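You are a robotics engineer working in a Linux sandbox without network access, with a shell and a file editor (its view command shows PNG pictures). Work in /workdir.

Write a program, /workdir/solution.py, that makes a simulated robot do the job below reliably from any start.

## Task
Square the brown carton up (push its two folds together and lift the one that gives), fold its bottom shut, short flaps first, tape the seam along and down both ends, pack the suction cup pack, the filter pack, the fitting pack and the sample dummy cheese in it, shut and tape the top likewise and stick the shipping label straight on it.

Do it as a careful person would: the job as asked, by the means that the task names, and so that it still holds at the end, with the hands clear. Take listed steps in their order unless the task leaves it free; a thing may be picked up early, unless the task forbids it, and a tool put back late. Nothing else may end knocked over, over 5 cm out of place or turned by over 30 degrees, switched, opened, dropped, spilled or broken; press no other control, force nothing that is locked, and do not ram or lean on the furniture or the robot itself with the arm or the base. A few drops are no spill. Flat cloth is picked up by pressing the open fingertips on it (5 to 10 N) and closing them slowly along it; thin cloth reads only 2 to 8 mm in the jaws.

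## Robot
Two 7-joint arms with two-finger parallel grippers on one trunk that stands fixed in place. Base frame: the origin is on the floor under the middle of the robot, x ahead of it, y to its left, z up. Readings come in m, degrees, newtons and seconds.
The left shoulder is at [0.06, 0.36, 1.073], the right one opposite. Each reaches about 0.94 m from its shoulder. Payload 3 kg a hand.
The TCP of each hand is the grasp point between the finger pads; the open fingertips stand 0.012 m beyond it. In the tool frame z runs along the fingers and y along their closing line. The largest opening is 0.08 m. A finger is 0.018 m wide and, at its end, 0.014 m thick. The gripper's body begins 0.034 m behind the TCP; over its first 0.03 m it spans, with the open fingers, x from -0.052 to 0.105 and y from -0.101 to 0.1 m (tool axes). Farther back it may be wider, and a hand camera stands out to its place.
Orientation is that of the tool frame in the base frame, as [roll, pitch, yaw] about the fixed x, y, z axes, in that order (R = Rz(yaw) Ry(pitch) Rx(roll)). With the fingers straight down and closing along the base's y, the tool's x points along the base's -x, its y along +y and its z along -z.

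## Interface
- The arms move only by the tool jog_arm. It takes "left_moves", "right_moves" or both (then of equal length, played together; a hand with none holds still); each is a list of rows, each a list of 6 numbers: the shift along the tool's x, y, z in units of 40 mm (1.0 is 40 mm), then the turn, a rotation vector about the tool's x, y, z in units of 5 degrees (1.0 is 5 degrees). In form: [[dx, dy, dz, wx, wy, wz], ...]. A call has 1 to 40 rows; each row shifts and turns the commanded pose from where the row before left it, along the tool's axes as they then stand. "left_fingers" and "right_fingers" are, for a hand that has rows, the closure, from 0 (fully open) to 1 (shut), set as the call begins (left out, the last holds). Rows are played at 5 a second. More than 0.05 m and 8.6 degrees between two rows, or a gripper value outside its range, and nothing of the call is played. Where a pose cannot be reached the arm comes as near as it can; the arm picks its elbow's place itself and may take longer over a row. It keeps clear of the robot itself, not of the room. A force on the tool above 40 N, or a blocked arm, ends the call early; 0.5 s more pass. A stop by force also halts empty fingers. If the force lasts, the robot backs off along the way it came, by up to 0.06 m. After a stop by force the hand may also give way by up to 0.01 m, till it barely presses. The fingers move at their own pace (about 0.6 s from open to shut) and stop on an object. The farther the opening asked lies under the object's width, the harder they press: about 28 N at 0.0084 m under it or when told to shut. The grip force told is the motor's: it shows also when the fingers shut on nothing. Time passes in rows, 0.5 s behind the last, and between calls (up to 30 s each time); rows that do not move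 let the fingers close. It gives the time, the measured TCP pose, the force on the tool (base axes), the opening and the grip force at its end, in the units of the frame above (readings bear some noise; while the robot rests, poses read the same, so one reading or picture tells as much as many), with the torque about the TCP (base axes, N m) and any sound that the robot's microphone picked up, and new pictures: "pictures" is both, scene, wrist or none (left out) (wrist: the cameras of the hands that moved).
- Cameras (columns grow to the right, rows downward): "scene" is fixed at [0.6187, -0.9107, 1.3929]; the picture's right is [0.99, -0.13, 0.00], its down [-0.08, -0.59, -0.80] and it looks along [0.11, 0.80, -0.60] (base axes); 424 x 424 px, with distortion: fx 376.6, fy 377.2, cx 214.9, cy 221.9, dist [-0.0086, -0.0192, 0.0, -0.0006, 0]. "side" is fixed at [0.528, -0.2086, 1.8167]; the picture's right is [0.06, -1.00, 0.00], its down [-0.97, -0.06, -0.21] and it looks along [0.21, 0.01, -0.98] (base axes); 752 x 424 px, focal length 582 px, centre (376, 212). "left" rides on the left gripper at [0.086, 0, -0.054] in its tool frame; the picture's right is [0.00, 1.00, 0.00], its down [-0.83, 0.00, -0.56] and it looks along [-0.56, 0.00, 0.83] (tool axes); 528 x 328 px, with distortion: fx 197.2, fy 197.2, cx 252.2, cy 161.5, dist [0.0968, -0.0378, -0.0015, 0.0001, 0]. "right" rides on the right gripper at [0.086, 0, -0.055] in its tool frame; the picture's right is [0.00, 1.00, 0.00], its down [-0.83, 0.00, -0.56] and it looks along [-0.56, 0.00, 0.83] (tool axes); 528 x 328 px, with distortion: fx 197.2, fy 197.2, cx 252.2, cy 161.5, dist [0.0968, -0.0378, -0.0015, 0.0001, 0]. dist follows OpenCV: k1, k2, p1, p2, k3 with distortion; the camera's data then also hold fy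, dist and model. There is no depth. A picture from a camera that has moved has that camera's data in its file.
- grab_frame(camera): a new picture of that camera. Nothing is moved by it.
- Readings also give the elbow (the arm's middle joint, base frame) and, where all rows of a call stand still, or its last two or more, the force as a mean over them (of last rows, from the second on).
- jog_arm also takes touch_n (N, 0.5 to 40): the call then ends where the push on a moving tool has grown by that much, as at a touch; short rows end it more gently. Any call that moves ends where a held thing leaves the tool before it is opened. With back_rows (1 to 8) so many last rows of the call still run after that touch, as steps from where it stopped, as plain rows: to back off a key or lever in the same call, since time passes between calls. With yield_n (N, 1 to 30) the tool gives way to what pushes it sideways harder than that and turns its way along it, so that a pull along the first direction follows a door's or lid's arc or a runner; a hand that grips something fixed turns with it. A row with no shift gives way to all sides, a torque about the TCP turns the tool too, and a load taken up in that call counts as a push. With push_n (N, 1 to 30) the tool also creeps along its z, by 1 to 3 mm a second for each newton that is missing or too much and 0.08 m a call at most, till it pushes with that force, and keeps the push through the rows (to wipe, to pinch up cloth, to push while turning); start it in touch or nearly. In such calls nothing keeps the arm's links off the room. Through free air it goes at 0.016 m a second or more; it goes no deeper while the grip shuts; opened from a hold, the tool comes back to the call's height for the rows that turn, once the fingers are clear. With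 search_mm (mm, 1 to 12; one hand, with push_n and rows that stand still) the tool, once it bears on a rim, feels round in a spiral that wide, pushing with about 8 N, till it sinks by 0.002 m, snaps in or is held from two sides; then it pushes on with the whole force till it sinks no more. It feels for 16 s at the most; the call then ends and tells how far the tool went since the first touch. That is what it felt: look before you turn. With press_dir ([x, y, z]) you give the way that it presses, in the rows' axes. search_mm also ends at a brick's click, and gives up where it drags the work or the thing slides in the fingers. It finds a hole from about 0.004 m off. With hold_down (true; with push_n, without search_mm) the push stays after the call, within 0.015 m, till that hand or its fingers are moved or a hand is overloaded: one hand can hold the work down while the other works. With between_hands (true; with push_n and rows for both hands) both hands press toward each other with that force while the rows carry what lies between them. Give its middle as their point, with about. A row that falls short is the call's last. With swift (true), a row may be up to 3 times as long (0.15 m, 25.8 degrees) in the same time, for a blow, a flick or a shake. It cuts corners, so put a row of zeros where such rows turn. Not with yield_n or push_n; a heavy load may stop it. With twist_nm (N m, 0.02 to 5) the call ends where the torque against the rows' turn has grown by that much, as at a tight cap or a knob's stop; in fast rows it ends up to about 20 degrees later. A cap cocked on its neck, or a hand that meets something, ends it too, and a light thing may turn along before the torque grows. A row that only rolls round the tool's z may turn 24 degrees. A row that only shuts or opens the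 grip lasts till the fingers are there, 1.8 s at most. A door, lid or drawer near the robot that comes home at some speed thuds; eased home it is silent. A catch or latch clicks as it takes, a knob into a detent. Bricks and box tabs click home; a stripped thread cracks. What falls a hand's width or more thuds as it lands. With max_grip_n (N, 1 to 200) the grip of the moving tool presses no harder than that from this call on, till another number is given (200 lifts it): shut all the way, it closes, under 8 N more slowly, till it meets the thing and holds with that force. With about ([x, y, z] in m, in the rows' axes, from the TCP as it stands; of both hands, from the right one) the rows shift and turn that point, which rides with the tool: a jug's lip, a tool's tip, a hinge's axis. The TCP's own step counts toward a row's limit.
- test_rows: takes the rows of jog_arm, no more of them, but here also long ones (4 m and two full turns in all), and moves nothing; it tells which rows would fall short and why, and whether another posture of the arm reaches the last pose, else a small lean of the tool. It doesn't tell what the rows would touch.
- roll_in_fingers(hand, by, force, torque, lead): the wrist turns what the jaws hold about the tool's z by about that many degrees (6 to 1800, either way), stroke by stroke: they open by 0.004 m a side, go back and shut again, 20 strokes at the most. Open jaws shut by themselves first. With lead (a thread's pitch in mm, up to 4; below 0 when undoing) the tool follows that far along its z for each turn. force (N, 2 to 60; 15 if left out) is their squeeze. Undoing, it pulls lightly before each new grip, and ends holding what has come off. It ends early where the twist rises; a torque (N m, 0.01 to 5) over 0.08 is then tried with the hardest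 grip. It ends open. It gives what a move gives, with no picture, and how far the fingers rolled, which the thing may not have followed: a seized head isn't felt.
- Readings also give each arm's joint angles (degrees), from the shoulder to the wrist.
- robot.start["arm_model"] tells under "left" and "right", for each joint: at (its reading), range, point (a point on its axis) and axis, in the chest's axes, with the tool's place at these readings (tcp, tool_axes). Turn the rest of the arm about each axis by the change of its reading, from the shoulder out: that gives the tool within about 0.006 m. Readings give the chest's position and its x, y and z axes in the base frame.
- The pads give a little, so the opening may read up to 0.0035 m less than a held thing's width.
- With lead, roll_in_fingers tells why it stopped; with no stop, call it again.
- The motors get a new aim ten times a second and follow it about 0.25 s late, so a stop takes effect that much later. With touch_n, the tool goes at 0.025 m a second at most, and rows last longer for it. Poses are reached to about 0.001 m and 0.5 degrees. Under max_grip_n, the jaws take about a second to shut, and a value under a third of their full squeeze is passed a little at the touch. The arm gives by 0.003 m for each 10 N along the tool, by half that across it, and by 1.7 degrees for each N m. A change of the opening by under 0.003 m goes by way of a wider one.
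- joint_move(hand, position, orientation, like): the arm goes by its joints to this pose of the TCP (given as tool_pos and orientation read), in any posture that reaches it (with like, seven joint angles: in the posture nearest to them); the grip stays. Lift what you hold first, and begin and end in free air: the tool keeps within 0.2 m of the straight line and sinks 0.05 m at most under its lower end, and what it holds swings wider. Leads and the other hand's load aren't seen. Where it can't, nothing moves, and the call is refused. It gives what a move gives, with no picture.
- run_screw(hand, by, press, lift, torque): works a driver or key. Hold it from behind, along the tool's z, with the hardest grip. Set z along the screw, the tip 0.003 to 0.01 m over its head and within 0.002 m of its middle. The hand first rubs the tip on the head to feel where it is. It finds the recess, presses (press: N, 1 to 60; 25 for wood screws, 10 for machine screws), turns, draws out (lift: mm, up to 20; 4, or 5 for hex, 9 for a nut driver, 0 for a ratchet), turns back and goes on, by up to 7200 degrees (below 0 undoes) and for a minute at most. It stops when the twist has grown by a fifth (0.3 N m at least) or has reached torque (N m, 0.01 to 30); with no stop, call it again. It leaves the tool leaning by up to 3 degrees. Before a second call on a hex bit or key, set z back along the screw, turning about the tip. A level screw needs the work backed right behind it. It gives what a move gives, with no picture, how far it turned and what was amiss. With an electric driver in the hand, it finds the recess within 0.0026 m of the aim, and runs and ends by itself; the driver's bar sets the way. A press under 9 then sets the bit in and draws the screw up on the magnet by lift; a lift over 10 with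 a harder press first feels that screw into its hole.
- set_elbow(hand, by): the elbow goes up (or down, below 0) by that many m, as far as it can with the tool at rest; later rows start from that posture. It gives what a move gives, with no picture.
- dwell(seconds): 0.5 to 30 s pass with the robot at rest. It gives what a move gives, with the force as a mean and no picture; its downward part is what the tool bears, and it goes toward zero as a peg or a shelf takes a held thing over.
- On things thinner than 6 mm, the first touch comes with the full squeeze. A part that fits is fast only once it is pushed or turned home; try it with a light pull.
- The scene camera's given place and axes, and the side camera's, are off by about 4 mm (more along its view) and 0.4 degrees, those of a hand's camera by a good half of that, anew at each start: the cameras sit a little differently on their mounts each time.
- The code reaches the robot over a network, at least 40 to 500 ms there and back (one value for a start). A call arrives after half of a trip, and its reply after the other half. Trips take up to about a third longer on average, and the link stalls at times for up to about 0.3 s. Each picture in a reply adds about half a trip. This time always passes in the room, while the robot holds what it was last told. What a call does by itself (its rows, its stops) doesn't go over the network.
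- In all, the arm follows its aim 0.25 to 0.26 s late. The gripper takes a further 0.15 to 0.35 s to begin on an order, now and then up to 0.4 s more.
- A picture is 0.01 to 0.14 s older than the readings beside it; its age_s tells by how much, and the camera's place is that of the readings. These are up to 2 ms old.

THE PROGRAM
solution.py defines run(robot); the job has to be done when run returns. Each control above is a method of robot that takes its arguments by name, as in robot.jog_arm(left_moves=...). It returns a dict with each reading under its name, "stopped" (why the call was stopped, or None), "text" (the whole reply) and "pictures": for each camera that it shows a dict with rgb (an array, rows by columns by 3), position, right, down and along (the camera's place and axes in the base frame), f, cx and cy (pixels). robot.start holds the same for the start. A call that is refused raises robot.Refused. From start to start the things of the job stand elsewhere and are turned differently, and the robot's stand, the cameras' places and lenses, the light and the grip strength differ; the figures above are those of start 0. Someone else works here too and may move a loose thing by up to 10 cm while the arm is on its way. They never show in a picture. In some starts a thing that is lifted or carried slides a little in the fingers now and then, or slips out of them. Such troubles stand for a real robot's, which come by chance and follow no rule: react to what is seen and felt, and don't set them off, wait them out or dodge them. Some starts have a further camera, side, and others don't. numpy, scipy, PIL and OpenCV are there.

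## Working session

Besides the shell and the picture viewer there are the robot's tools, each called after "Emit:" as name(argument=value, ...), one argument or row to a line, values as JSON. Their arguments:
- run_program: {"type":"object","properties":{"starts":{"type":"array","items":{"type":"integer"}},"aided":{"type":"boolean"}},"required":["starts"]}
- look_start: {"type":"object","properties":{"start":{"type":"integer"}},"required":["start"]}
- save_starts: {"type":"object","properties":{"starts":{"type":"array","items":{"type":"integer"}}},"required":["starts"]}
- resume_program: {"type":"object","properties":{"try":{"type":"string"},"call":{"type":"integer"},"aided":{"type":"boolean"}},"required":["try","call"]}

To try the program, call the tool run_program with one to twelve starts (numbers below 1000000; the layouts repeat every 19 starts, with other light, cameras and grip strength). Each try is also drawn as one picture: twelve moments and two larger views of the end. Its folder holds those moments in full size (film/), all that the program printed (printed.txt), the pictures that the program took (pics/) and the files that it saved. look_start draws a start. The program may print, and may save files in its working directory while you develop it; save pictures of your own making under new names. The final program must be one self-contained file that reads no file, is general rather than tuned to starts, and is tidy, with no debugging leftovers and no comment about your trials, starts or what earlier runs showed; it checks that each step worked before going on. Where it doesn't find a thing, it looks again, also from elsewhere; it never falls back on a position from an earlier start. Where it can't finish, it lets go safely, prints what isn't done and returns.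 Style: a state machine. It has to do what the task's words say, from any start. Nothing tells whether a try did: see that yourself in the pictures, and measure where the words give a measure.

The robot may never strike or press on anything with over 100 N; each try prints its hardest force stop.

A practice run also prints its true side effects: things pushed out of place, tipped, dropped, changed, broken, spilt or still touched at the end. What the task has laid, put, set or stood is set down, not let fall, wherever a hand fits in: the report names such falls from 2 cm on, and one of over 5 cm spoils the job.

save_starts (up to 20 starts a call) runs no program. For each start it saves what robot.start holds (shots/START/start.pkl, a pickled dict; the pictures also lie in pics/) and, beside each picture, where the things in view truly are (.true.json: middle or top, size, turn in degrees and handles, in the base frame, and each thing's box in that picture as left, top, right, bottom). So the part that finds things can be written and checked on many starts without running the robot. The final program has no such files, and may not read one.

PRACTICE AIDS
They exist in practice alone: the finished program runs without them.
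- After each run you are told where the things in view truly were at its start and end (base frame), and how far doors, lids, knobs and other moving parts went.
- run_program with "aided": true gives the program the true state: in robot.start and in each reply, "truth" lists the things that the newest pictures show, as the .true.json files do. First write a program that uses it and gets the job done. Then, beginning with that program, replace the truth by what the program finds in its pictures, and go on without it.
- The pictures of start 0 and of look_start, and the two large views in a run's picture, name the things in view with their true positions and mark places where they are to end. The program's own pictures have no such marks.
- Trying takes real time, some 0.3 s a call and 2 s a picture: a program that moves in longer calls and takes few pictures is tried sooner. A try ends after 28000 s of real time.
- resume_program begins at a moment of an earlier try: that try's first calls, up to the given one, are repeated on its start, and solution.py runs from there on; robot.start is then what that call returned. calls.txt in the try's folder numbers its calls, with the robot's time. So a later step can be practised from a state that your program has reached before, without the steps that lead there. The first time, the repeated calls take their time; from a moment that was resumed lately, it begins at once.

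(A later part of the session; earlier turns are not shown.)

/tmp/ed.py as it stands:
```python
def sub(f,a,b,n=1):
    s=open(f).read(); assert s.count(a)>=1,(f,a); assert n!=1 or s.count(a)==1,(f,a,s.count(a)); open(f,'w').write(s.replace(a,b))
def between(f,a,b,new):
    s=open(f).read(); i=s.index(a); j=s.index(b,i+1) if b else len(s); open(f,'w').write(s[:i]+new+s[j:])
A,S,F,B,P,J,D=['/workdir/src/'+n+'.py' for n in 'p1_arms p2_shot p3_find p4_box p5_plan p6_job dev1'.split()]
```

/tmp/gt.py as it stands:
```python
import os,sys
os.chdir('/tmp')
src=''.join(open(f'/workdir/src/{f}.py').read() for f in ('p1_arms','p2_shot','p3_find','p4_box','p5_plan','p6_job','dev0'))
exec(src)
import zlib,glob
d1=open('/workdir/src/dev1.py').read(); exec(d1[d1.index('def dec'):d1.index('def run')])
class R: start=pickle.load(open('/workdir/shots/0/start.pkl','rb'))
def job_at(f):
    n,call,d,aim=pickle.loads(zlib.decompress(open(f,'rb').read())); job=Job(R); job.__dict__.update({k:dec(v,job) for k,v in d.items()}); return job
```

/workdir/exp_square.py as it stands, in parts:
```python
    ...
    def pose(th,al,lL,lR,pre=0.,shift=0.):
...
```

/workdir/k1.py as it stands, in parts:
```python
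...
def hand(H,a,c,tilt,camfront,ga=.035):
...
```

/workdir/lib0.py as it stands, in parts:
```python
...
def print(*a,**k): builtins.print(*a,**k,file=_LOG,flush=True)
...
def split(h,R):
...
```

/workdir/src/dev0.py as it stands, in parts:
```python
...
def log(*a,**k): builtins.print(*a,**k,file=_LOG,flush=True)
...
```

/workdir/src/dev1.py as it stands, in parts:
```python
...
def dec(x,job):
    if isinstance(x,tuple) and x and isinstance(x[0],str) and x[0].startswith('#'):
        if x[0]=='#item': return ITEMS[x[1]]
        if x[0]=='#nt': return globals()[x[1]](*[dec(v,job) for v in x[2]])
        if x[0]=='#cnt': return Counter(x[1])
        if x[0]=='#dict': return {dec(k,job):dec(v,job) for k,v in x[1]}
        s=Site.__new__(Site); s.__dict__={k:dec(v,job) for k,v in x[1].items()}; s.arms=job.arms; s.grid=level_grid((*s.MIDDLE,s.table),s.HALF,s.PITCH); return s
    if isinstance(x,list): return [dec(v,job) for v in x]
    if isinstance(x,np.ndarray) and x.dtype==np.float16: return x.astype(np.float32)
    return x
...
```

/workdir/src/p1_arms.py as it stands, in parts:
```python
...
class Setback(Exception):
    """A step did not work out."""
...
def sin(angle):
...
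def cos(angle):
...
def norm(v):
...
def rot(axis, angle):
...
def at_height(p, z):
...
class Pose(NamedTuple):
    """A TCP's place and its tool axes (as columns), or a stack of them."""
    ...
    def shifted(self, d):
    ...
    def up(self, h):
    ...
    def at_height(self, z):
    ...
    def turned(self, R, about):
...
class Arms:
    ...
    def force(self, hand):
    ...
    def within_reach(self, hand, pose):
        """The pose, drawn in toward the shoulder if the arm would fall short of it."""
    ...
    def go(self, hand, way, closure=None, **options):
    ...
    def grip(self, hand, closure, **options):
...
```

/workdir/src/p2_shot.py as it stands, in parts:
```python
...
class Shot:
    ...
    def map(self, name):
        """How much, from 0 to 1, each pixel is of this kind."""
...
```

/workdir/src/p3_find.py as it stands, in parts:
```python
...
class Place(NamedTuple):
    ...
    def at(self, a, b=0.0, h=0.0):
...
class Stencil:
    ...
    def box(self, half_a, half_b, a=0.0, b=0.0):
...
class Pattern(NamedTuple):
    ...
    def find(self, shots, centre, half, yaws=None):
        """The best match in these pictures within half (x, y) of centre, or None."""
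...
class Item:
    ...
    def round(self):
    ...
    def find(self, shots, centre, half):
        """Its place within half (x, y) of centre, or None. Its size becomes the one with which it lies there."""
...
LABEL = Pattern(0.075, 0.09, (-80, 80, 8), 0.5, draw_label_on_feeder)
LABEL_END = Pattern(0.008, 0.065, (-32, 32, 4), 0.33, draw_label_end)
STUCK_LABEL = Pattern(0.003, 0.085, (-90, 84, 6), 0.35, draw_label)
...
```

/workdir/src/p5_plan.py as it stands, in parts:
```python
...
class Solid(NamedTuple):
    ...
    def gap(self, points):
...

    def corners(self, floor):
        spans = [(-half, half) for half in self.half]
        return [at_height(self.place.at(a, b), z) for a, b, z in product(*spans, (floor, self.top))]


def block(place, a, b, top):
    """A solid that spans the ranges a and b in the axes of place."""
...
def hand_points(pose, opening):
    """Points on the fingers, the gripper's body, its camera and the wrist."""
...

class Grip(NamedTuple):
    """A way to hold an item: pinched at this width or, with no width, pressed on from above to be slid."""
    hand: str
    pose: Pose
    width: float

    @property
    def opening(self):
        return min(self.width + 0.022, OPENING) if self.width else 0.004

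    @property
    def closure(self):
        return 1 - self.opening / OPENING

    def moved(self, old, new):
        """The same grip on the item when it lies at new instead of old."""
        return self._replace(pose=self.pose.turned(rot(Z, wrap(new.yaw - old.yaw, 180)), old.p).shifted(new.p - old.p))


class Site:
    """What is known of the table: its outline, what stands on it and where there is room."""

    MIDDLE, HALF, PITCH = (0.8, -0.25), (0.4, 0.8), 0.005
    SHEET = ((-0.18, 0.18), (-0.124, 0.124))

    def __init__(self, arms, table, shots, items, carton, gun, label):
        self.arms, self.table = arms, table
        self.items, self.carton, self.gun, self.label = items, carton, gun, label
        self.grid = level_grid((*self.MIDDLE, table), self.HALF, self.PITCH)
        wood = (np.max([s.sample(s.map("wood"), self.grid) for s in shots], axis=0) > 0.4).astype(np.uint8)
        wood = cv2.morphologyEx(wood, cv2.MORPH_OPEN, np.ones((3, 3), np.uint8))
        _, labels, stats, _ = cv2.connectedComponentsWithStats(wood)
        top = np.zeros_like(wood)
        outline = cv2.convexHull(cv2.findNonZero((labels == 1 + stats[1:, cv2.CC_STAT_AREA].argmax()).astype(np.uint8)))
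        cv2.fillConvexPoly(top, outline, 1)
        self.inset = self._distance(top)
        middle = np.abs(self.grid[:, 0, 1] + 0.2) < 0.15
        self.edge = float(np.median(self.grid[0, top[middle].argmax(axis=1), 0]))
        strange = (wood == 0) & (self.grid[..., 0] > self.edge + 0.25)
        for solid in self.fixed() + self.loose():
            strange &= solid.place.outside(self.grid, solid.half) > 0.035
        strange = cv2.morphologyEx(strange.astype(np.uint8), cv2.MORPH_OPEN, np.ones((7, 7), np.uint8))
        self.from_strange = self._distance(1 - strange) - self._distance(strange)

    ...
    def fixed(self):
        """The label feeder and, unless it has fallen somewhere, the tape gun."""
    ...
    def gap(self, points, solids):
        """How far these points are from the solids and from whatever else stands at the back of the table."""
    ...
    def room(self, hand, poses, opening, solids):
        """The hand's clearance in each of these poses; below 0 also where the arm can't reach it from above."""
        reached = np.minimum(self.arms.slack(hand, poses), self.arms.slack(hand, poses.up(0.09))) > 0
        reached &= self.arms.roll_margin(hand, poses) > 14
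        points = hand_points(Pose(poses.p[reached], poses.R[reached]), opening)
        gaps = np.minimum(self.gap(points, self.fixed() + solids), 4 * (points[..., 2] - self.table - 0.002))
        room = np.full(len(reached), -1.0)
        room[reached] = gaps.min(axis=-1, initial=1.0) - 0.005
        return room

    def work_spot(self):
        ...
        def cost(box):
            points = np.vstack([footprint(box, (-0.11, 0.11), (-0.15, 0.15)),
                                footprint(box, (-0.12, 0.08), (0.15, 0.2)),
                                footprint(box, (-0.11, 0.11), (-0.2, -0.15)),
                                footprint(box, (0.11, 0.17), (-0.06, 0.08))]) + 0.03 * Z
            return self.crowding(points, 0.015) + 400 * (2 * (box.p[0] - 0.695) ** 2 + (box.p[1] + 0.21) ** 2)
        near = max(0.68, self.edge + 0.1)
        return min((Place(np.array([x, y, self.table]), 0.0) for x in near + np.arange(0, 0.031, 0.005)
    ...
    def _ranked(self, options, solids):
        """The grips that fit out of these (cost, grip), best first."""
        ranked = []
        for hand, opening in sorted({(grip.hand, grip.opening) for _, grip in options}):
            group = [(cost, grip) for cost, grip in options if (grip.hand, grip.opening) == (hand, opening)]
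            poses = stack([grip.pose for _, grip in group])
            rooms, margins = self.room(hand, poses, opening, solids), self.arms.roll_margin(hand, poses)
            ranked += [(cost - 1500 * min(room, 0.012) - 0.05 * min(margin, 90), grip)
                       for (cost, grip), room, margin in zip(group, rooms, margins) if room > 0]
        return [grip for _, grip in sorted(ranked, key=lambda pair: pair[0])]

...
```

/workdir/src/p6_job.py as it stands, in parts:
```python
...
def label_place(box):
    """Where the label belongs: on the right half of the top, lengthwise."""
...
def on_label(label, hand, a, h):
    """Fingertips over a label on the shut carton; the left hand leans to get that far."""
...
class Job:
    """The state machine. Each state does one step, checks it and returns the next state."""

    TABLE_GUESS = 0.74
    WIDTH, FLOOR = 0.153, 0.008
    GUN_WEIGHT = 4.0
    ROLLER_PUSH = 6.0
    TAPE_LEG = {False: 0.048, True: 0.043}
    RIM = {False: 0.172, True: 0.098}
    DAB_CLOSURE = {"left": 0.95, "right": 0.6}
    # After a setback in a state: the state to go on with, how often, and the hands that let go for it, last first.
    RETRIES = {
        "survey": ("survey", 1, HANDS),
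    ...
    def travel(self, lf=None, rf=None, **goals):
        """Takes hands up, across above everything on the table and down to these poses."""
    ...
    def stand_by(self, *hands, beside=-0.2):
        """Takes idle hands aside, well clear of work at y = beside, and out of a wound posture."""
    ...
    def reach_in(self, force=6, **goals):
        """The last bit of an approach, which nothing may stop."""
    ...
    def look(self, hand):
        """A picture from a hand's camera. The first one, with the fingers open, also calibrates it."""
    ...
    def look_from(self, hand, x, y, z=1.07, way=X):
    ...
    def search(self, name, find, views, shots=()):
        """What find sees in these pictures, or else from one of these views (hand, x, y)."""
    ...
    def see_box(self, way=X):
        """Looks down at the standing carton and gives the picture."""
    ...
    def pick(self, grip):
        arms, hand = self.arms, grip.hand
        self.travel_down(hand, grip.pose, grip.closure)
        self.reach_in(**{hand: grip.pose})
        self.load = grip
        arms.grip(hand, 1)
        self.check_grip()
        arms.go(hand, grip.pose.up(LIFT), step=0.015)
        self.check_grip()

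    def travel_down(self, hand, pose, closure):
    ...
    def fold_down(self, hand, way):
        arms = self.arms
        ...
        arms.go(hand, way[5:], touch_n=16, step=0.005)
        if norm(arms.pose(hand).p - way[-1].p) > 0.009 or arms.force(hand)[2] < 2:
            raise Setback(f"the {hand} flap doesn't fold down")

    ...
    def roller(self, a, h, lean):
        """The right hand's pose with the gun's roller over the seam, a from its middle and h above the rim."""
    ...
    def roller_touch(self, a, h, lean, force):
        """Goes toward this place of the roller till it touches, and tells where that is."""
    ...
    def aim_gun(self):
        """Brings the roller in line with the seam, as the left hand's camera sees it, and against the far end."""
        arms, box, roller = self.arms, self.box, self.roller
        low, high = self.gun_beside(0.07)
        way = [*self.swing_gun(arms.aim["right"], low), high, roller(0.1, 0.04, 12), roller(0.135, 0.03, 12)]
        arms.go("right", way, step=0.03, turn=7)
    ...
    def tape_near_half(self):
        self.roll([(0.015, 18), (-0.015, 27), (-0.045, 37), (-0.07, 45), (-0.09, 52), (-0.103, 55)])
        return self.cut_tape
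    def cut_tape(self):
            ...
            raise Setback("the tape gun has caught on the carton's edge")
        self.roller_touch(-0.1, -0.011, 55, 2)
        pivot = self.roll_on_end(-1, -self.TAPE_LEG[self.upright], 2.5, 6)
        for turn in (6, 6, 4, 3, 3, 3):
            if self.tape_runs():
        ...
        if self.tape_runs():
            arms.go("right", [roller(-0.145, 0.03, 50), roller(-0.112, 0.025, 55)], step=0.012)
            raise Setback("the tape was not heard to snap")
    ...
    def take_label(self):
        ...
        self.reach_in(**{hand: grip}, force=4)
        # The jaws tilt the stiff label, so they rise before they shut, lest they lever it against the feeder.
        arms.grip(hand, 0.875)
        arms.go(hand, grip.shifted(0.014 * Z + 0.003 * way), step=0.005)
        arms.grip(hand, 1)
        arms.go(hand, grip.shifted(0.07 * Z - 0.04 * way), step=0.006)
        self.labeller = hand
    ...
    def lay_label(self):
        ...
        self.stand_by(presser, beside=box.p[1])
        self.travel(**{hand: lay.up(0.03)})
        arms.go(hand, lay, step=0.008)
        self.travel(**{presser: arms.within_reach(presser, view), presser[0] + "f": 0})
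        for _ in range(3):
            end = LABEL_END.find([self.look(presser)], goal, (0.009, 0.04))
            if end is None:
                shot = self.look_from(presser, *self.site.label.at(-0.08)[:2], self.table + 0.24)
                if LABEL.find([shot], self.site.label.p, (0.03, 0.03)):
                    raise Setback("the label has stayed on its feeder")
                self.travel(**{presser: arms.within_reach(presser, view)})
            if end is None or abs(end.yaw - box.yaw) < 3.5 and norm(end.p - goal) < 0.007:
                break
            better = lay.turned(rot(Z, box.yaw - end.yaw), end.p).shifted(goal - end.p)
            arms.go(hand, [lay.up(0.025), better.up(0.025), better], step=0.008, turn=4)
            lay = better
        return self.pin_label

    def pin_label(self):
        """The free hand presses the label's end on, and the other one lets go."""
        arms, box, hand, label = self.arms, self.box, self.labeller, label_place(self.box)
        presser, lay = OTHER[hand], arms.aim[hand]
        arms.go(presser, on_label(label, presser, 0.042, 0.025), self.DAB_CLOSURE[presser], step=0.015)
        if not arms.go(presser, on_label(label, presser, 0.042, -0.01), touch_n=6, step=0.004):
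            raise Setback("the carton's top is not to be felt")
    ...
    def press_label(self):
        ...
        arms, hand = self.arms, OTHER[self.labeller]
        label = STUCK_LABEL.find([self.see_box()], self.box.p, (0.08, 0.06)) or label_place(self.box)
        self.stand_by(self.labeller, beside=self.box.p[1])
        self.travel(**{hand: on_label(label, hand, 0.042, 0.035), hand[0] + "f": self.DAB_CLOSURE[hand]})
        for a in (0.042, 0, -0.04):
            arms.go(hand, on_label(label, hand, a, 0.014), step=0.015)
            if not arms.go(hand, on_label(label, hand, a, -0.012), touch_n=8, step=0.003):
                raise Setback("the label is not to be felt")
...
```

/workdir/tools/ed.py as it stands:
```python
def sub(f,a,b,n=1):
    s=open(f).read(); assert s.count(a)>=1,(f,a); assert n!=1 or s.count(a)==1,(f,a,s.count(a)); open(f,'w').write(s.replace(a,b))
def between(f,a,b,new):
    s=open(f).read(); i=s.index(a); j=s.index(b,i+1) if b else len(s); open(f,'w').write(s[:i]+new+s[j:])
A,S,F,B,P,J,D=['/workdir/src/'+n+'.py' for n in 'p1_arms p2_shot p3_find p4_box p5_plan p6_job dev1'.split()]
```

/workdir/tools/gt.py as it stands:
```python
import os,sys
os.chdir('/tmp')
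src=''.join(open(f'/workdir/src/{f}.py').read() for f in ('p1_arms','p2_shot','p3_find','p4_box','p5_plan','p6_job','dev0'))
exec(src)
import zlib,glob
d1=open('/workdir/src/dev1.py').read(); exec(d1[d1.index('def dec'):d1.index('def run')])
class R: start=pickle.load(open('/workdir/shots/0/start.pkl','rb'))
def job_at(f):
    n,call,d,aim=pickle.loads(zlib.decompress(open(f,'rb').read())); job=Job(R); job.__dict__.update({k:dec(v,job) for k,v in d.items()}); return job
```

```bash
cd /workdir && cat > /tmp/x.py <<'EOF'
import re,glob
rows=[]
for f in sorted(glob.glob('/workdir/runs/06[357]_start*/log.txt')+glob.glob('/workdir/runs/05[58]_start*/log.txt')):
    st=None;box=None;m={};tilt=0
    for l in open(f):
        if l.startswith('STATE'): st=l.split()[1]
        g=re.match(r'\s+box \[\s*(\S+)\s+(\S+)\s+(\S+?)\s*\] yaw (\S+)',l)
        if g: box=[float(x) for x in g.groups()]
        g=re.match(r'\s+roller \S+ tilt (\S+)',l)
        if g: tilt=float(g.group(1))
        if st and st.startswith('cut_tape'):
            g=re.search(r'R\[(\S+) .*?q\[([^\]]*)\]',l)
            if g:
                q=[int(v) for v in g.group(2).split()]
                if q[3]>m.get(st,(0,))[0]: m[st]=(q[3],box,tilt,q,float(g.group(1)))
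    for k,v in m.items(): rows.append((k[8:],v[1][0],v[1][1],round(v[2]),v[4],v[3]))
rows.sort(key=lambda r:-r[5][3])
for r in rows[:14]+rows[14::9]: print(*r)
EOF
python3 - < /tmp/x.py; sed -n 1,30p kin.py
```

```text
 0.678 -0.251 40 0.4 [35, -50, -32, 175, 91, 26, -16]
 0.687 -0.208 42 0.405 [-11, -47, 26, 174, 111, 54, -2]
_top 0.687 -0.2144 40 0.404 [-14, -30, 24, 174, 117, 58, -22]
 0.6772 -0.241 39 0.398 [-5, -44, 2, 174, 90, 57, -5]
_top 0.6806 -0.2586 38 0.4 [22, -29, -23, 174, 106, 44, -31]
 0.6926 -0.214 41 0.414 [-17, -36, 26, 174, 115, 61, -21]
 0.6916 -0.213 41 0.411 [-16, -45, 27, 173, 109, 59, -4]
 0.6932 -0.2196 41 0.414 [-22, -46, 29, 173, 107, 64, -3]
_top 0.6916 -0.2094 40 0.411 [-24, -31, 37, 173, 120, 62, -20]
 0.692 -0.2058 42 0.409 [-14, -45, 23, 173, 106, 58, -4]
_top 0.6958 -0.2142 38 0.413 [-33, -33, 46, 173, 122, 68, -18]
_top 0.6912 -0.2122 39 0.412 [-11, -27, 26, 172, 123, 56, -25]
_top 0.6974 -0.2116 39 0.417 [-35, -32, 45, 172, 119, 69, -19]
_top 0.6932 -0.208 37 0.414 [-25, -29, 37, 172, 120, 64, -21]
 0.6924 -0.2074 40 0.411 [-9, -42, 20, 172, 107, 55, -5]
 0.6916 -0.2204 39 0.42 [-22, -32, 24, 172, 109, 66, -22]
_top 0.6972 -0.212 38 0.416 [-4, -23, 11, 170, 113, 55, -26]
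_top 0.6768 -0.2538 22 0.394 [-41, -17, 28, 168, 91, 84, -28]
 0.69 -0.2126 21 0.41 [-22, -31, 20, 168, 99, 79, -12]
_top 0.6944 -0.2144 22 0.414 [-45, -20, 44, 167, 105, 82, -26]
 0.6932 -0.2124 21 0.412 [-31, -30, 25, 167, 96, 85, -14]
_top 0.6924 -0.213 22 0.414 [-110, 43, 106, 166, 81, 34, -29]
 0.6942 -0.2112 22 0.411 [-29, -30, 22, 166, 94, 84, -12]
import numpy as np
from scipy.spatial.transform import Rotation as Rot
np.set_printoptions(precision=3, suppress=True, linewidth=160)
X,Y,Z=np.eye(3)
DOWN=np.diag([-1.,1,-1])
def rot(axis, deg):
    a=np.array(axis,float); return Rot.from_rotvec(a/np.linalg.norm(a)*np.radians(deg)).as_matrix()
def zaxis(z,xhint):
    z=np.array(z,float); z/=np.linalg.norm(z); x=np.array(xhint,float); x=x-z*(x@z); x/=np.linalg.norm(x)
    return np.array([x,np.cross(z,x),z]).T
import pickle
M=pickle.load(open('/workdir/shots/0/start.pkl','rb'))['arm_model']
def rv(a,t):
    K=np.array([[0,-a[2],a[1]],[a[2],0,-a[0]],[-a[1],a[0],0]]); return np.eye(3)+np.sin(t)*K+(1-np.cos(t))*K@K
class Arm:
    def __init__(s,h):
        m=M[h]; s.at=np.array(m['at']); s.lim=np.array(m['range']); s.P=np.array(m['point'])+[0,0,1.073]
        s.A=np.array(m['axis']); s.A/=np.linalg.norm(s.A,axis=1)[:,None]; s.tcp=np.array(m['tcp'])+[0,0,1.073]; s.R0=Rot.from_matrix(np.array(m['tool_axes']).T).as_matrix()
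    def fk(s,q):
        R=np.eye(3); t=np.zeros(3); P=[];A=[]
        for i in range(7):
            P.append(R@s.P[i]+t); A.append(R@s.A[i])
            r=rv(s.A[i],np.radians(q[i]-s.at[i])); t=t+R@(s.P[i]-r@s.P[i]); R=R@r
        return R@s.tcp+t,R@s.R0,np.array(P),np.array(A)
    def ik(s,p,R,q,it=60,center=0.3):
        q=np.array(q,float); mid=s.lim.mean(1); half=(s.lim[:,1]-s.lim[:,0])/2
        for k in range(it):
            pp,RR,P,A=s.fk(q)
            e=np.r_[p-pp,0.3*Rot.from_matrix(R@RR.T).as_rotvec()]
            J=np.r_[np.cross(A,pp-P).T,0.3*A.T]
```

```bash
cd /workdir && cat > /tmp/snap.py <<'EOF'
import re,glob,os
from collections import Counter
C=Counter()
for f in sorted(glob.glob('/workdir/runs/%s_start*/log.txt'%os.environ.get('R','06[357]'))):
    st=None;tilt=0
    for l in open(f):
        if l.startswith('STATE'): st=l.split()[1]; k=0; rolled=False
        g=re.match(r'\s+roller \S+ tilt (\S+)',l)
        if g: tilt=float(g.group(1))
        if st and st.startswith('cut_tape') and l.startswith('#'):
            if 'roll_on_end' in l: rolled=True
            elif rolled: k+=1
            if 'snap' in l: C[(st,tilt>30,k)]+=1
        elif 'snap' in l and l.startswith('#'): C[(st,)]+=1
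print(sorted(C.items()))
EOF
python3 - < /tmp/snap.py; cp /tmp/snap.py tools/
```

```text
[(('cut_tape', False, 4), 4), (('cut_tape', False, 5), 12), (('cut_tape', True, 3), 5), (('cut_tape', True, 4), 5), (('cut_tape_top', False, 0), 1), (('cut_tape_top', False, 2), 1), (('cut_tape_top', False, 4), 8), (('cut_tape_top', False, 5), 7), (('cut_tape_top', True, 0), 3), (('cut_tape_top', True, 2), 2), (('cut_tape_top', True, 3), 3), (('cut_tape_top', True, 4), 6)]
```

```bash
cd /workdir && cat > /tmp/x.py <<'EOF'
exec(open('/tmp/ed.py').read())
# exact test of upright edges against the gripper's body
sub(P,'''class Grip(NamedTuple):
''','''def body_gap(poses, points):
    """How far these points are from the gripper's body in each of these poses."""
    beyond = np.abs((points - poses.p[:, None]) @ poses.R + 0.062 * Z) - (0.032, 0.101, 0.028)
    return np.linalg.norm(np.maximum(beyond, 0), axis=-1) + np.minimum(beyond.max(axis=-1), 0)


class Grip(NamedTuple):
''')
sub(P,'''    def corners(self, floor):
        spans = [(-half, half) for half in self.half]
        return [at_height(self.place.at(a, b), z) for a, b, z in product(*spans, (floor, self.top))]
''','''    def corners(self, floor):
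        """Points on its upright edges."""
        spans = [(-half, half) for half in self.half]
        feet = np.array([at_height(self.place.at(a, b), 0) for a, b in product(*spans)])
        return np.vstack([feet + z * Z for z in np.linspace(floor, self.top, 4)])
''')
sub(P,'''        points = hand_points(Pose(poses.p[reached], poses.R[reached]), opening)
        gaps = np.minimum(self.gap(points, self.fixed() + solids), 4 * (points[..., 2] - self.table - 0.002))
        room = np.full(len(reached), -1.0)
        room[reached] = gaps.min(axis=-1, initial=1.0) - 0.005
''','''        poses, solids = Pose(poses.p[reached], poses.R[reached]), self.fixed() + solids
        points, corners = hand_points(poses, opening), np.vstack([solid.corners(self.table) for solid in solids])
        gaps = np.hstack([self.gap(points, solids), 4 * (points[..., 2] - self.table - 0.002), body_gap(poses, corners)])
        room = np.full(len(reached), -1.0)
        room[reached] = gaps.min(axis=-1, initial=1.0) - 0.005
''')
sub(P,'''

class Site:''','''
    def resembles(self, other):
        """Whether the hand takes up much the same room as in the other grip."""
        return norm(self.pose.p - other.pose.p) < 0.02 and np.abs(np.diag(self.pose.R.T @ other.pose.R)).min() > cos(14)


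class Site:''')
sub(P,'''        self.items, self.carton, self.gun, self.label = items, carton, gun, label
''','''        self.items, self.carton, self.gun, self.label = items, carton, gun, label
        self.blocked = []
''')
sub(P,'''        """The grips that fit out of these (cost, grip), best first."""
        ranked = []
''','''        """The grips out of these (cost, grip) that fit and haven't proved blocked, best first."""
        options, ranked = [option for option in options if not any(map(option[1].resembles, self.blocked))], []
''')
sub(J,'''        self.travel_down(hand, grip.pose, grip.closure)
        self.reach_in(**{hand: grip.pose})
        self.load = grip
''','''        try:
            self.travel_down(hand, grip.pose, grip.closure)
            self.reach_in(**{hand: grip.pose})
        except Setback:
            self.site.blocked.append(grip)
            raise
        self.load = grip
''')
sub(D,"s.arms=job.arms;","s.arms=job.arms; s.__dict__.setdefault('blocked',[]);")
# work spot
sub(P,"400 * (2 * (box.p[0] - 0.695) ** 2 + (box.p[1] + 0.21) ** 2)\n        near = max(0.68, self.edge + 0.1)","400 * (2 * (box.p[0] - 0.7) ** 2 + (box.p[1] + 0.21) ** 2)\n        near = max(0.69, self.edge + 0.1)")
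# lean at the near end
sub(J,'''    ROLLER_PUSH = 6.0
''','''    ROLLER_PUSH = 6.0
    END_LEAN = 51
''')
sub(J,"(-0.07, 45), (-0.09, 52), (-0.103, 55)])","(-0.07, 44), (-0.09, 49), (-0.103, self.END_LEAN)])")
sub(J,'''        arms, box, roller = self.arms, self.box, self.roller
        arc = [roller(-0.109 - 0.017 * sin(k), self.roller_height - 0.01 + 0.017 * cos(k), 55) for k in (20, 55, 90)]
        if arms.go("right", arc + [roller(-0.127, -0.011, 55)], touch_n=12, step=0.005):''','''        arms, box, roller, lean = self.arms, self.box, self.roller, self.END_LEAN
        arc = [roller(-0.109 - 0.017 * sin(k), self.roller_height - 0.01 + 0.017 * cos(k), lean) for k in (20, 55, 90)]
        if arms.go("right", arc + [roller(-0.127, -0.011, lean)], touch_n=12, step=0.005):''')
sub(J,"self.roller_touch(-0.1, -0.011, 55, 2)","self.roller_touch(-0.1, -0.011, lean, 2)")
sub(J,"for turn in (6, 6, 4, 3, 3, 3):","for turn in (4, 4, 4, 3, 3, 3):")
sub(J,"[roller(-0.145, 0.03, 50), roller(-0.112, 0.025, 55)]","[roller(-0.145, 0.03, 48), roller(-0.112, 0.025, lean)]")
# flaps that tape already holds down push back with no force
sub(J,'''        if norm(arms.pose(hand).p - way[-1].p) > 0.009 or arms.force(hand)[2] < 2:
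''','''        missed = arms.force(hand)[2] < 2 and self.flaps != "ajar"
        if missed or norm(arms.pose(hand).p - way[-1].p) > 0.009:
''')
# label
sub(J,'''        # The jaws tilt the stiff label, so they rise before they shut, lest they lever it against the feeder.
        arms.grip(hand, 0.875)
        arms.go(hand, grip.shifted(0.014 * Z + 0.003 * way), step=0.005)
        arms.grip(hand, 1)
''','''        # The lower jaw lifts the stiff label's edge to the jaws' slant before they shut, lest they lever it.
        arms.grip(hand, 0.75)
        arms.go(hand, grip.shifted(0.016 * Z + 0.003 * way), step=0.004)
        for closure in (0.9, 1):
            arms.grip(hand, closure)
''')
EOF
python3 - < /tmp/x.py; awk 'length>120 {print FILENAME": "FNR": "length}' src/p*.py; sed -n 12,30p src/p6_job.py; cat tools/mc.py; cat runs/06[357]*/log.txt | grep PRINT | cut -c7-90 | sed 's/row [0-9]*/row/' | sort | uniq -c | sort -rn | head -30
```

```text
src/p5_plan.py: 150: 121
def on_flap(hinge, inward, fold, r, way, dip, face=1):
    """Fingertips on a flap's outer (1) or inner (-1) face, r from its hinge, when it is folded in by fold."""
    normal = face * (Z * sin(fold) - inward * cos(fold))
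    pose = pointing(hinge + r * (inward * sin(fold) + Z * cos(fold)), way, dip)
    return pose.shifted(normal * (0.002 + 0.009 * abs(normal @ pose.R[:, 0])))


def on_long_flap(box, hand, a, fold, r, dip, face=1):
    inward = -SIDE[hand] * box.across
    return on_flap(box.at(a, SIDE[hand] * 0.076), inward, fold, r, inward, dip, face)


def long_flap_way(box, hand):
    """The poses in which a hand folds its long flap in. It slides toward the hinge, which holds the carton down."""
    stages = [(-66, 0.058, 48), (-40, 0.066, 44), (-20, 0.0605, 40), (0, 0.055, 38), (20, 0.051, 38),
              (40, 0.049, 38), (60, 0.048, 38), (75, 0.048, 38), (90, 0.048, 38)]
    return [on_long_flap(box, hand, 0.02 if hand == "left" else 0.04, *stage) for stage in stages]


exec(open('/workdir/tools/gt.py').read())
import time
cv2.setNumThreads(1)
part=int(os.environ['PART']); N=int(os.environ.get('N',8)); only=os.environ.get('ONLY')
files={}
for f in sorted(glob.glob('/workdir/runs/06[35]_start*/state_0[01]*_clear_room.pkl'),reverse=True):
    s=int(f.split('_start')[1].split('/')[0]); g=sorted(glob.glob(os.path.dirname(f)+'/state_*clear_room.pkl'))[0]; files.setdefault(s%19,g)
def rollout(job,items,tries,phase,record=None):
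    site=job.site; site.items=dict(items); job.tries=Counter(tries); moves=[]
    def shift(item,grip,goal,solids):
        if record is not None and grip.width: record.append((dict(site.items),Counter(job.tries),ph[0],item))
        site.items[item]=goal; job.tries[item.name]+=1; moves.append(('C' if grip.width else 'S')+str(ITEMS.index(item)))
    job.shift_item=shift; job.see_item=lambda item:site.items[item]; ph=[phase]
    try:
        while ph[0]=='clear':
            job.tries['clear_room']+=1
            if job.clear_room().__name__!='clear_room': ph[0]='pack'
        box=job.box=Place(job.spot.at(0,0,.098),0.)
        for i in range(30):
            if not site.items: return 'ok',moves
            item,solids=next(iter(site.items)),site.open_box(box)
            if site.packing_grip(item,box):
                if record is not None: record.append((dict(site.items),Counter(job.tries),'pack',item))
                del site.items[item]; moves.append('P'); continue
            move=job.plan_fetch(item) if hasattr(job,'plan_fetch') else site.carry(item,box,solids,solids,True) or site.slide(item,solids,solids)
            if move is None: raise Setback('no hand for '+item.name+str(site.items[item].p.round(3)))
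            shift(*(move if len(move)==3 else (item,*move)),solids)
        return 'loop',moves
    except Setback as e: return str(e),moves
for lay in sorted(files)[part::2]:
    if only and str(lay) not in [o.split(':')[0] for o in only.split(',')]: continue
    job=job_at(files[lay]); site=job.site; rec=[]; t=time.time()
    r=rollout(job,site.items,{},'clear',rec); builtins.print('LAYOUT',lay,r,'%.0fs'%(time.time()-t),flush=True)
    rng=np.random.default_rng(lay+100*int(os.environ.get('SEED',0))); n=0
    while n<N:
        items,tries,phase,item=rec[rng.integers(len(rec))]; d=rng.uniform(.06,.1)*heading(rng.uniform(0,360))
        new=Place(items[item].p+d,items[item].yaw); site.items=dict(items); rim=footprint(new,*item.spans)
        near=site.sheet() if phase=='clear' else [block(job.spot,(-.108,.108),(-.078,.078),1)]
        if site.gap(rim,site.fixed()+site.loose(item)+near).min()<.008 or site._lookup(site.inset,rim).min()<.01: continue
        n+=1
        if only and f'{lay}:{n}' not in only.split(','): continue
        t=time.time(); r=rollout(job,{**items,item:new},tries,phase)
        builtins.print('  ','OK ' if r[0]=='ok' else 'BAD',f'{lay}:{n}',phase,item.name,items[item].p[:2].round(3),'->',new.p[:2].round(3),round(new.yaw),r,'%.0fs'%(time.time()-t),flush=True)
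     24 The job is done.
      7 pack: a hand met something on its way in
      6 clear_room: the fitting pack can't be moved out of the way
      5 pack: stopped in row (left hand): the held thing left the tool; the commanded pose
      4 pack: stopped in row (right hand): the held thing left the tool; the commanded pos
      4 fetch_gun: the right hand can't get at the fallen tape gun
      3 turn_over: the hands are not on the carton's walls
      3 return_gun: stopped in row (right hand): the held thing left the tool; the comman
      3 pack: the right hand's jaws read 0.000 m instead of 0.046 m
      3 pack: stopped in row (left hand): the force on the tool passed its limit at 40 N (
      3 clear_room: stopped in row (left hand): the held thing left the tool; the commande
      2 pack: the right hand's jaws read 0.000 m instead of 0.044 m
      2 fold_right_flap: the right flap doesn't fold down
      2 aim_gun: stopped in row (right hand): the held thing left the tool; the commanded
      1 take_label: stopped in row (left hand): the force on the tool passed its limit at 
      1 take_gun: stopped in row (right hand): the held thing left the tool; the commanded
      1 press_label: stopped in row (left hand): the force on the tool passed its limit at
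      1 pack: the right hand's jaws read 0.000 m instead of 0.050 m
      1 pack: the left hand's jaws read 0.000 m instead of 0.046 m
      1 cut_tape: a pose was out of reach
      1 clear_room: the suction cup pack is not to be felt
      1 clear_room: the left hand's jaws read 0.000 m instead of 0.044 m
      1 aim_gun: stopped in row (right hand): the held thing left the tool; the commanded 
      1 Not done: square the carton up; shut and tape its bottom; pack the suction cup pack;
      1 Not done: pack the suction cup pack; pack the filter pack; pack the fitting pack; pa
      1 Not done: pack the fitting pack; pack the sample dummy cheese; shut and tape its top
```

```bash
cd /workdir && cat > /tmp/x.py <<'EOF'
exec(open('/tmp/ed.py').read())
sub(P,'''        gaps = np.hstack([self.gap(points, solids), 4 * (points[..., 2] - self.table - 0.002), body_gap(poses, corners)])
''','''        over_table = 4 * (points[..., 2] - self.table - 0.002)
        gaps = np.hstack([self.gap(points, solids), body_gap(poses, corners), over_table])
''')
sub(J,'''        for _ in range(3):
            end = LABEL_END.find([self.look(presser)], goal, (0.009, 0.04))
            if end is None:
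                shot = self.look_from(presser, *self.site.label.at(-0.08)[:2], self.table + 0.24)
                if LABEL.find([shot], self.site.label.p, (0.03, 0.03)):
                    raise Setback("the label has stayed on its feeder")
                self.travel(**{presser: arms.within_reach(presser, view)})
            if end is None or abs(end.yaw - box.yaw) < 3.5 and norm(end.p - goal) < 0.007:
                break
            better = lay.turned(rot(Z, box.yaw - end.yaw), end.p).shifted(goal - end.p)
            arms.go(hand, [lay.up(0.025), better.up(0.025), better], step=0.008, turn=4)
            lay = better
        return self.pin_label
''','''        end = LABEL_END.find([self.look(presser)], goal, (0.009, 0.04))
        if end is None:
            shot = self.look_from(presser, *self.site.label.at(-0.08)[:2], self.table + 0.24)
            if LABEL.find([shot], self.site.label.p, (0.03, 0.03)):
                raise Setback("the label has stayed on its feeder")
            # A label that sits askew in the jaws doesn't reach down as far.
            lay = lay.shifted(0.008 * (box.along - Z))
            arms.go(hand, lay, step=0.004)
            self.travel(**{presser: arms.within_reach(presser, view)})
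            end = LABEL_END.find([self.look(presser)], goal, (0.009, 0.04))
        for _ in range(3):
            if end and (abs(end.yaw - box.yaw) > 3 or norm(end.p - goal) > 0.007):
                former, lay = lay, lay.turned(rot(Z, box.yaw - end.yaw), end.p).shifted(goal - end.p)
                arms.go(hand, [former.up(0.025), lay.up(0.025), lay], step=0.008, turn=4)
                end = LABEL_END.find([self.look(presser)], goal, (0.009, 0.04))
        return self.pin_label
''')
sub(J,'''on_label(label, presser, 0.042, 0.025), self.DAB''','''on_label(label, presser, 0.036, 0.025), self.DAB''')
sub(J,'''on_label(label, presser, 0.042, -0.01), touch_n''','''on_label(label, presser, 0.036, -0.01), touch_n''')
sub(J,'''        label = STUCK_LABEL.find([self.see_box()], self.box.p, (0.08, 0.06)) or label_place(self.box)
        self.stand_by(self.labeller''','''        label = STUCK_LABEL.find([self.see_box()], self.box.p, (0.08, 0.06))
        if label is None and self.tries["lay_label"] < 3:
            # It may have clung to the fingers that brought it.
            return self.lay_label
        label = label or label_place(self.box)
        self.stand_by(self.labeller''')
sub(J,'''        self.travel(**{hand: lay.up(0.03)})
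''','''        self.travel(**{hand: lay.up(0.03), hand[0] + "f": 1})
''')
EOF
python3 - < /tmp/x.py; awk 'length>120 {print FILENAME": "FNR": "length}' src/p*.py; python3 build.py; nproc; (PART=0 N=0 python3 - < tools/mc.py > /tmp/mc0.txt 2>&1 &  PART=1 N=0 python3 - < tools/mc.py > /tmp/mc1.txt 2>&1; wait); cat /tmp/mc0.txt /tmp/mc1.txt | tr -d "',"
```

```text
2480 lines
2
LAYOUT 0 (ok [C1 P P S2 P C3 P]) 4s
LAYOUT 2 (ok [P P C2 P C3 P]) 2s
LAYOUT 4 (ok [S0 C0 P P C2 P C3 P]) 4s
LAYOUT 6 (ok [C0 S2 P P C2 P C3 P]) 5s
LAYOUT 8 (ok [C3 P C1 P C2 P P]) 4s
LAYOUT 10 (ok [C1 C0 P P C2 P C3 P]) 5s
LAYOUT 12 (ok [C1 C3 C0 P P P P]) 5s
LAYOUT 14 (ok [C1 C2 P P P P]) 2s
LAYOUT 16 (ok [C1 C2 C0 P P P C3 P]) 4s
LAYOUT 18 (ok [C1 C3 P P P P]) 1s
LAYOUT 1 (ok [C3 C0 P C1 P C2 P P]) 4s
LAYOUT 3 (ok [C1 C3 C2 C0 P P P P]) 3s
LAYOUT 5 (ok [C0 C1 S2 P C1 P C2 P C3 P]) 4s
LAYOUT 7 (ok [C1 P P P C3 P]) 3s
LAYOUT 9 (ok [P C1 P C2 P P]) 1s
LAYOUT 11 (ok [C1 S0 S2 C2 C0 P P P P]) 5s
LAYOUT 13 (ok [C0 P P C2 P C3 P]) 4s
LAYOUT 15 (ok [C0 P P P C3 P]) 3s
LAYOUT 17 (ok [P P C2 P C3 P]) 3s
```

Emit:
run_program(
  starts=[153,154,155,156,157,158,159,160,161,162,163,164],
)

```text
start 153: the program ran to its end; ended at 939 s after 409 calls; force stops 0; side effects: none; picture: runs/068_start153/film.png
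truly, at the start (base frame, m): brown carton middle [0.696, -0.245, 0.742], turned -85.0 degrees; suction cup pack middle [0.585, -0.003, 0.758], turned -155.0 degrees; brown carton inside top [0.654, -0.249, 0.818], turned -85.0 degrees; filter pack middle [0.667, 0.215, 0.76], turned -136.0 degrees; fitting pack middle [0.721, 0.115, 0.754], turned -179.0 degrees; sample dummy cheese middle [0.691, -0.071, 0.758], turned -44.0 degrees; shipping label middle [0.898, 0.049, 0.815], turned -59.0 degrees; brown carton left bottom flap middle [0.611, -0.223, 0.748], turned to 0.0 degrees (shut 90.0, open 0.0); brown carton front bottom flap middle [0.61, -0.253, 0.742], turned to 0.0 degrees (shut 90.0, open 0.0); brown carton back bottom flap middle [0.625, -0.402, 0.751], turned to 0.0 degrees (shut 90.0, open 0.0); brown carton left wall middle [0.693, -0.215, 0.748], turned to 2.0 degrees (shut 90.0, open 0.0); brown carton back wall middle [0.711, -0.394, 0.751], turned to 178.0 degrees (shut 90.0, open 0.0); brown carton left top flap middle [0.776, -0.207, 0.748], turned to 0.0 degrees (shut 90.0, open 0.0); brown carton front top flap middle [0.782, -0.237, 0.742], turned to 0.0 degrees (shut 90.0, open 0.0); brown carton back top flap middle [0.797, -0.386, 0.751], turned to 0.0 degrees (shut 90.0, open 0.0)
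truly, at the end (base frame, m): brown carton middle [0.704, -0.288, 0.79], turned -180.0 degrees; suction cup pack middle [0.748, -0.206, 0.765], turned 180.0 degrees; brown carton inside top [0.704, -0.211, 0.748], turned -180.0 degrees; filter pack middle [0.66, -0.209, 0.767], turned 0.0 degrees; fitting pack middle [0.659, -0.21, 0.801], turned -179.0 degrees; sample dummy cheese middle [0.741, -0.209, 0.801], turned 10.0 degrees; shipping label middle [0.693, -0.24, 0.84], turned -90.0 degrees; blue tape gun middle [0.82, -0.662, 0.769], turned -13.0 degrees; label feeder middle [0.92, 0.062, 0.777], turned -59.0 degrees; brown carton front top flap middle [0.704, -0.249, 0.838], turned to 90.1 degrees (shut 90.0, open 0.0); brown carton back top flap middle [0.698, -0.172, 0.838], turned to 90.1 degrees (shut 90.0, open 0.0); brown carton back wall middle [0.698, -0.134, 0.79], turned to 92.3 degrees (shut 90.0, open 0.0)
truly, parts that move: brown carton left bottom flap turns from 90 (shut) to 0 (open) degrees: 0 at the start, -4.5 to 108.1 on the way, 89.7 at the end; brown carton front bottom flap turns from 90 (shut) to 0 (open) degrees: 0 at the start, -109.6 to 90.3 on the way, 90 at the end; brown carton back bottom flap turns from 90 (shut) to 0 (open) degrees: 0 at the start, -107.8 to 90.3 on the way, 90 at the end; brown carton left wall turns from 90 (shut) to 0 (open) degrees: 2 at the start, 2 to 135 on the way, 87.7 at the end; brown carton back wall turns from 90 (shut) to 0 (open) degrees: 178 at the start, 45 to 178 on the way, 92.3 at the end; brown carton left top flap turns from 90 (shut) to 0 (open) degrees: 0 at the start, 0 to 95.4 on the way, 89.8 at the end; brown carton front top flap turns from 90 (shut) to 0 (open) degrees: 0 at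 the start, -109.9 to 90.3 on the way, 90.1 at the end; brown carton back top flap turns from 90 (shut) to 0 (open) degrees: 0 at the start, -106.8 to 90.3 on the way, 90.1 at the end
The job is done.

start 154: the program ran to its end; ended at 904 s after 383 calls; force stops 0; side effects: none; picture: runs/068_start154/film.png
truly, at the start (base frame, m): brown carton middle [0.665, -0.135, 0.742], turned -91.0 degrees; suction cup pack middle [0.629, 0.198, 0.758], turned 148.0 degrees; brown carton inside top [0.623, -0.134, 0.818], turned -91.0 degrees; filter pack middle [0.646, 0.057, 0.76], turned 95.0 degrees; fitting pack middle [0.74, 0.186, 0.754], turned 160.0 degrees; sample dummy cheese middle [0.776, 0.021, 0.758], turned -95.0 degrees; shipping label middle [0.87, 0.115, 0.815], turned -90.0 degrees; brown carton front bottom flap middle [0.579, -0.133, 0.742], turned to 0.0 degrees (shut 90.0, open 0.0); brown carton back bottom flap middle [0.576, -0.283, 0.751], turned to 0.0 degrees (shut 90.0, open 0.0); brown carton left bottom flap middle [0.584, -0.103, 0.748], turned to 0.0 degrees (shut 90.0, open 0.0); brown carton back wall middle [0.662, -0.285, 0.751], turned to 178.0 degrees (shut 90.0, open 0.0); brown carton left wall middle [0.666, -0.105, 0.748], turned to 2.0 degrees (shut 90.0, open 0.0); brown carton left top flap middle [0.748, -0.107, 0.748], turned to 0.0 degrees (shut 90.0, open 0.0); brown carton front top flap middle [0.752, -0.137, 0.742], turned to 0.0 degrees (shut 90.0, open 0.0); brown carton back top flap middle [0.749, -0.287, 0.751], turned to 0.0 degrees (shut 90.0, open 0.0)
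truly, at the end (base frame, m): brown carton middle [0.697, -0.288, 0.79], turned 179.0 degrees; suction cup pack middle [0.748, -0.211, 0.765], turned 179.0 degrees; brown carton inside top [0.698, -0.211, 0.748], turned 179.0 degrees; filter pack middle [0.656, -0.211, 0.767], turned 179.0 degrees; fitting pack middle [0.655, -0.209, 0.801], turned 179.0 degrees; sample dummy cheese middle [0.738, -0.211, 0.801], turned -127.0 degrees; shipping label middle [0.69, -0.241, 0.84], turned -90.0 degrees; blue tape gun middle [0.741, -0.589, 0.769], turned 10.0 degrees; label feeder middle [0.896, 0.115, 0.777], turned -90.0 degrees; brown carton front top flap middle [0.698, -0.25, 0.838], turned to 90.1 degrees (shut 90.0, open 0.0); brown carton back top flap middle [0.694, -0.173, 0.838], turned to 90.1 degrees (shut 90.0, open 0.0); brown carton back wall middle [0.695, -0.134, 0.79], turned to 91.8 degrees (shut 90.0, open 0.0)
truly, parts that move: brown carton front bottom flap turns from 90 (shut) to 0 (open) degrees: 0 at the start, -105.9 to 90.3 on the way, 90 at the end; brown carton back bottom flap turns from 90 (shut) to 0 (open) degrees: 0 at the start, -109.7 to 90.3 on the way, 90 at the end; brown carton left bottom flap turns from 90 (shut) to 0 (open) degrees: 0 at the start, -5 to 110.1 on the way, 89.7 at the end; brown carton back wall turns from 90 (shut) to 0 (open) degrees: 178 at the start, 46.1 to 178 on the way, 91.8 at the end; brown carton left wall turns from 90 (shut) to 0 (open) degrees: 2 at the start, 2 to 133.9 on the way, 88.2 at the end; brown carton left top flap turns from 90 (shut) to 0 (open) degrees: 0 at the start, 0 to 97.4 on the way, 89.8 at the end; brown carton front top flap turns from 90 (shut) to 0 (open) degrees: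 0 at the start, -108.5 to 90.3 on the way, 90.1 at the end; brown carton back top flap turns from 90 (shut) to 0 (open) degrees: 0 at the start, -109.5 to 90.3 on the way, 90.1 at the end
pack: stopped in row 5 (right hand): the held thing left the tool; the commanded pose is now the measured one
The job is done.

start 155: the program ran to its end; ended at 999 s after 427 calls; force stops 0; side effects: none; picture: runs/068_start155/film.png
truly, at the start (base frame, m): brown carton middle [0.727, -0.324, 0.742], turned -89.0 degrees; suction cup pack middle [0.686, 0.18, 0.758], turned -13.0 degrees; brown carton inside top [0.685, -0.324, 0.818], turned -89.0 degrees; filter pack middle [0.685, -0.067, 0.76], turned 39.0 degrees; fitting pack middle [0.615, 0.025, 0.754], turned 11.0 degrees; sample dummy cheese middle [0.865, -0.163, 0.758], turned 12.0 degrees; shipping label middle [0.866, 0.069, 0.815], turned -90.0 degrees; brown carton back bottom flap middle [0.642, -0.475, 0.751], turned to 0.0 degrees (shut 90.0, open 0.0); brown carton front bottom flap middle [0.64, -0.325, 0.742], turned to 0.0 degrees (shut 90.0, open 0.0); brown carton left bottom flap middle [0.644, -0.295, 0.748], turned to 0.0 degrees (shut 90.0, open 0.0); brown carton right bottom flap middle [0.646, -0.505, 0.744], turned to -0.0 degrees (shut 90.0, open 0.0); brown carton back wall middle [0.728, -0.474, 0.751], turned to 178.0 degrees (shut 90.0, open 0.0); brown carton left wall middle [0.726, -0.294, 0.748], turned to 2.0 degrees (shut 90.0, open 0.0)
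truly, at the end (base frame, m): brown carton middle [0.7, -0.287, 0.79], turned 180.0 degrees; suction cup pack middle [0.748, -0.208, 0.765], turned 180.0 degrees; brown carton inside top [0.7, -0.21, 0.748], turned 180.0 degrees; filter pack middle [0.66, -0.209, 0.767], turned -180.0 degrees; fitting pack middle [0.659, -0.212, 0.801], turned -180.0 degrees; sample dummy cheese middle [0.736, -0.209, 0.801], turned -57.0 degrees; shipping label middle [0.69, -0.24, 0.84], turned -90.0 degrees; blue tape gun middle [0.761, -0.665, 0.769], turned 23.0 degrees; label feeder middle [0.892, 0.069, 0.777], turned -90.0 degrees; brown carton front top flap middle [0.7, -0.249, 0.838], turned to 90.1 degrees (shut 90.0, open 0.0); brown carton back top flap middle [0.695, -0.172, 0.838], turned to 90.0 degrees (shut 90.0, open 0.0); brown carton back wall middle [0.695, -0.134, 0.79], turned to 92.1 degrees (shut 90.0, open 0.0)
truly, parts that move: brown carton back bottom flap turns from 90 (shut) to 0 (open) degrees: 0 at the start, -106.6 to 90.3 on the way, 90 at the end; brown carton front bottom flap turns from 90 (shut) to 0 (open) degrees: 0 at the start, -110.9 to 90.3 on the way, 90 at the end; brown carton left bottom flap turns from 90 (shut) to 0 (open) degrees: 0 at the start, -6.7 to 105.5 on the way, 89.7 at the end; brown carton right bottom flap turns from 90 (shut) to 0 (open) degrees: -0 at the start, -1.5 to 109.2 on the way, 89.7 at the end; brown carton back wall turns from 90 (shut) to 0 (open) degrees: 178 at the start, 47.5 to 178 on the way, 92.1 at the end; brown carton left wall turns from 90 (shut) to 0 (open) degrees: 2 at the start, 2 to 132.5 on the way, 87.9 at the end; brown carton back top flap turns from 90 (shut) to 0 (open) degrees: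 0 at the start, -109 to 90.3 on the way, 90 at the end; brown carton left top flap turns from 90 (shut) to 0 (open) degrees: 0 at the start, 0 to 96 on the way, 89.8 at the end
clear_room: stopped in row 5 (left hand): the held thing left the tool; the commanded pose is now the measured one
take_gun: stopped in row 8 (right hand): the held thing left the tool; the commanded pose is now the measured one
pack: stopped in row 4 (right hand): the held thing left the tool; the commanded pose is now the measured one
The job is done.

start 156: the program ran to its end; ended at 1002 s after 418 calls; force stops 0; side effects: none; picture: runs/068_start156/film.png
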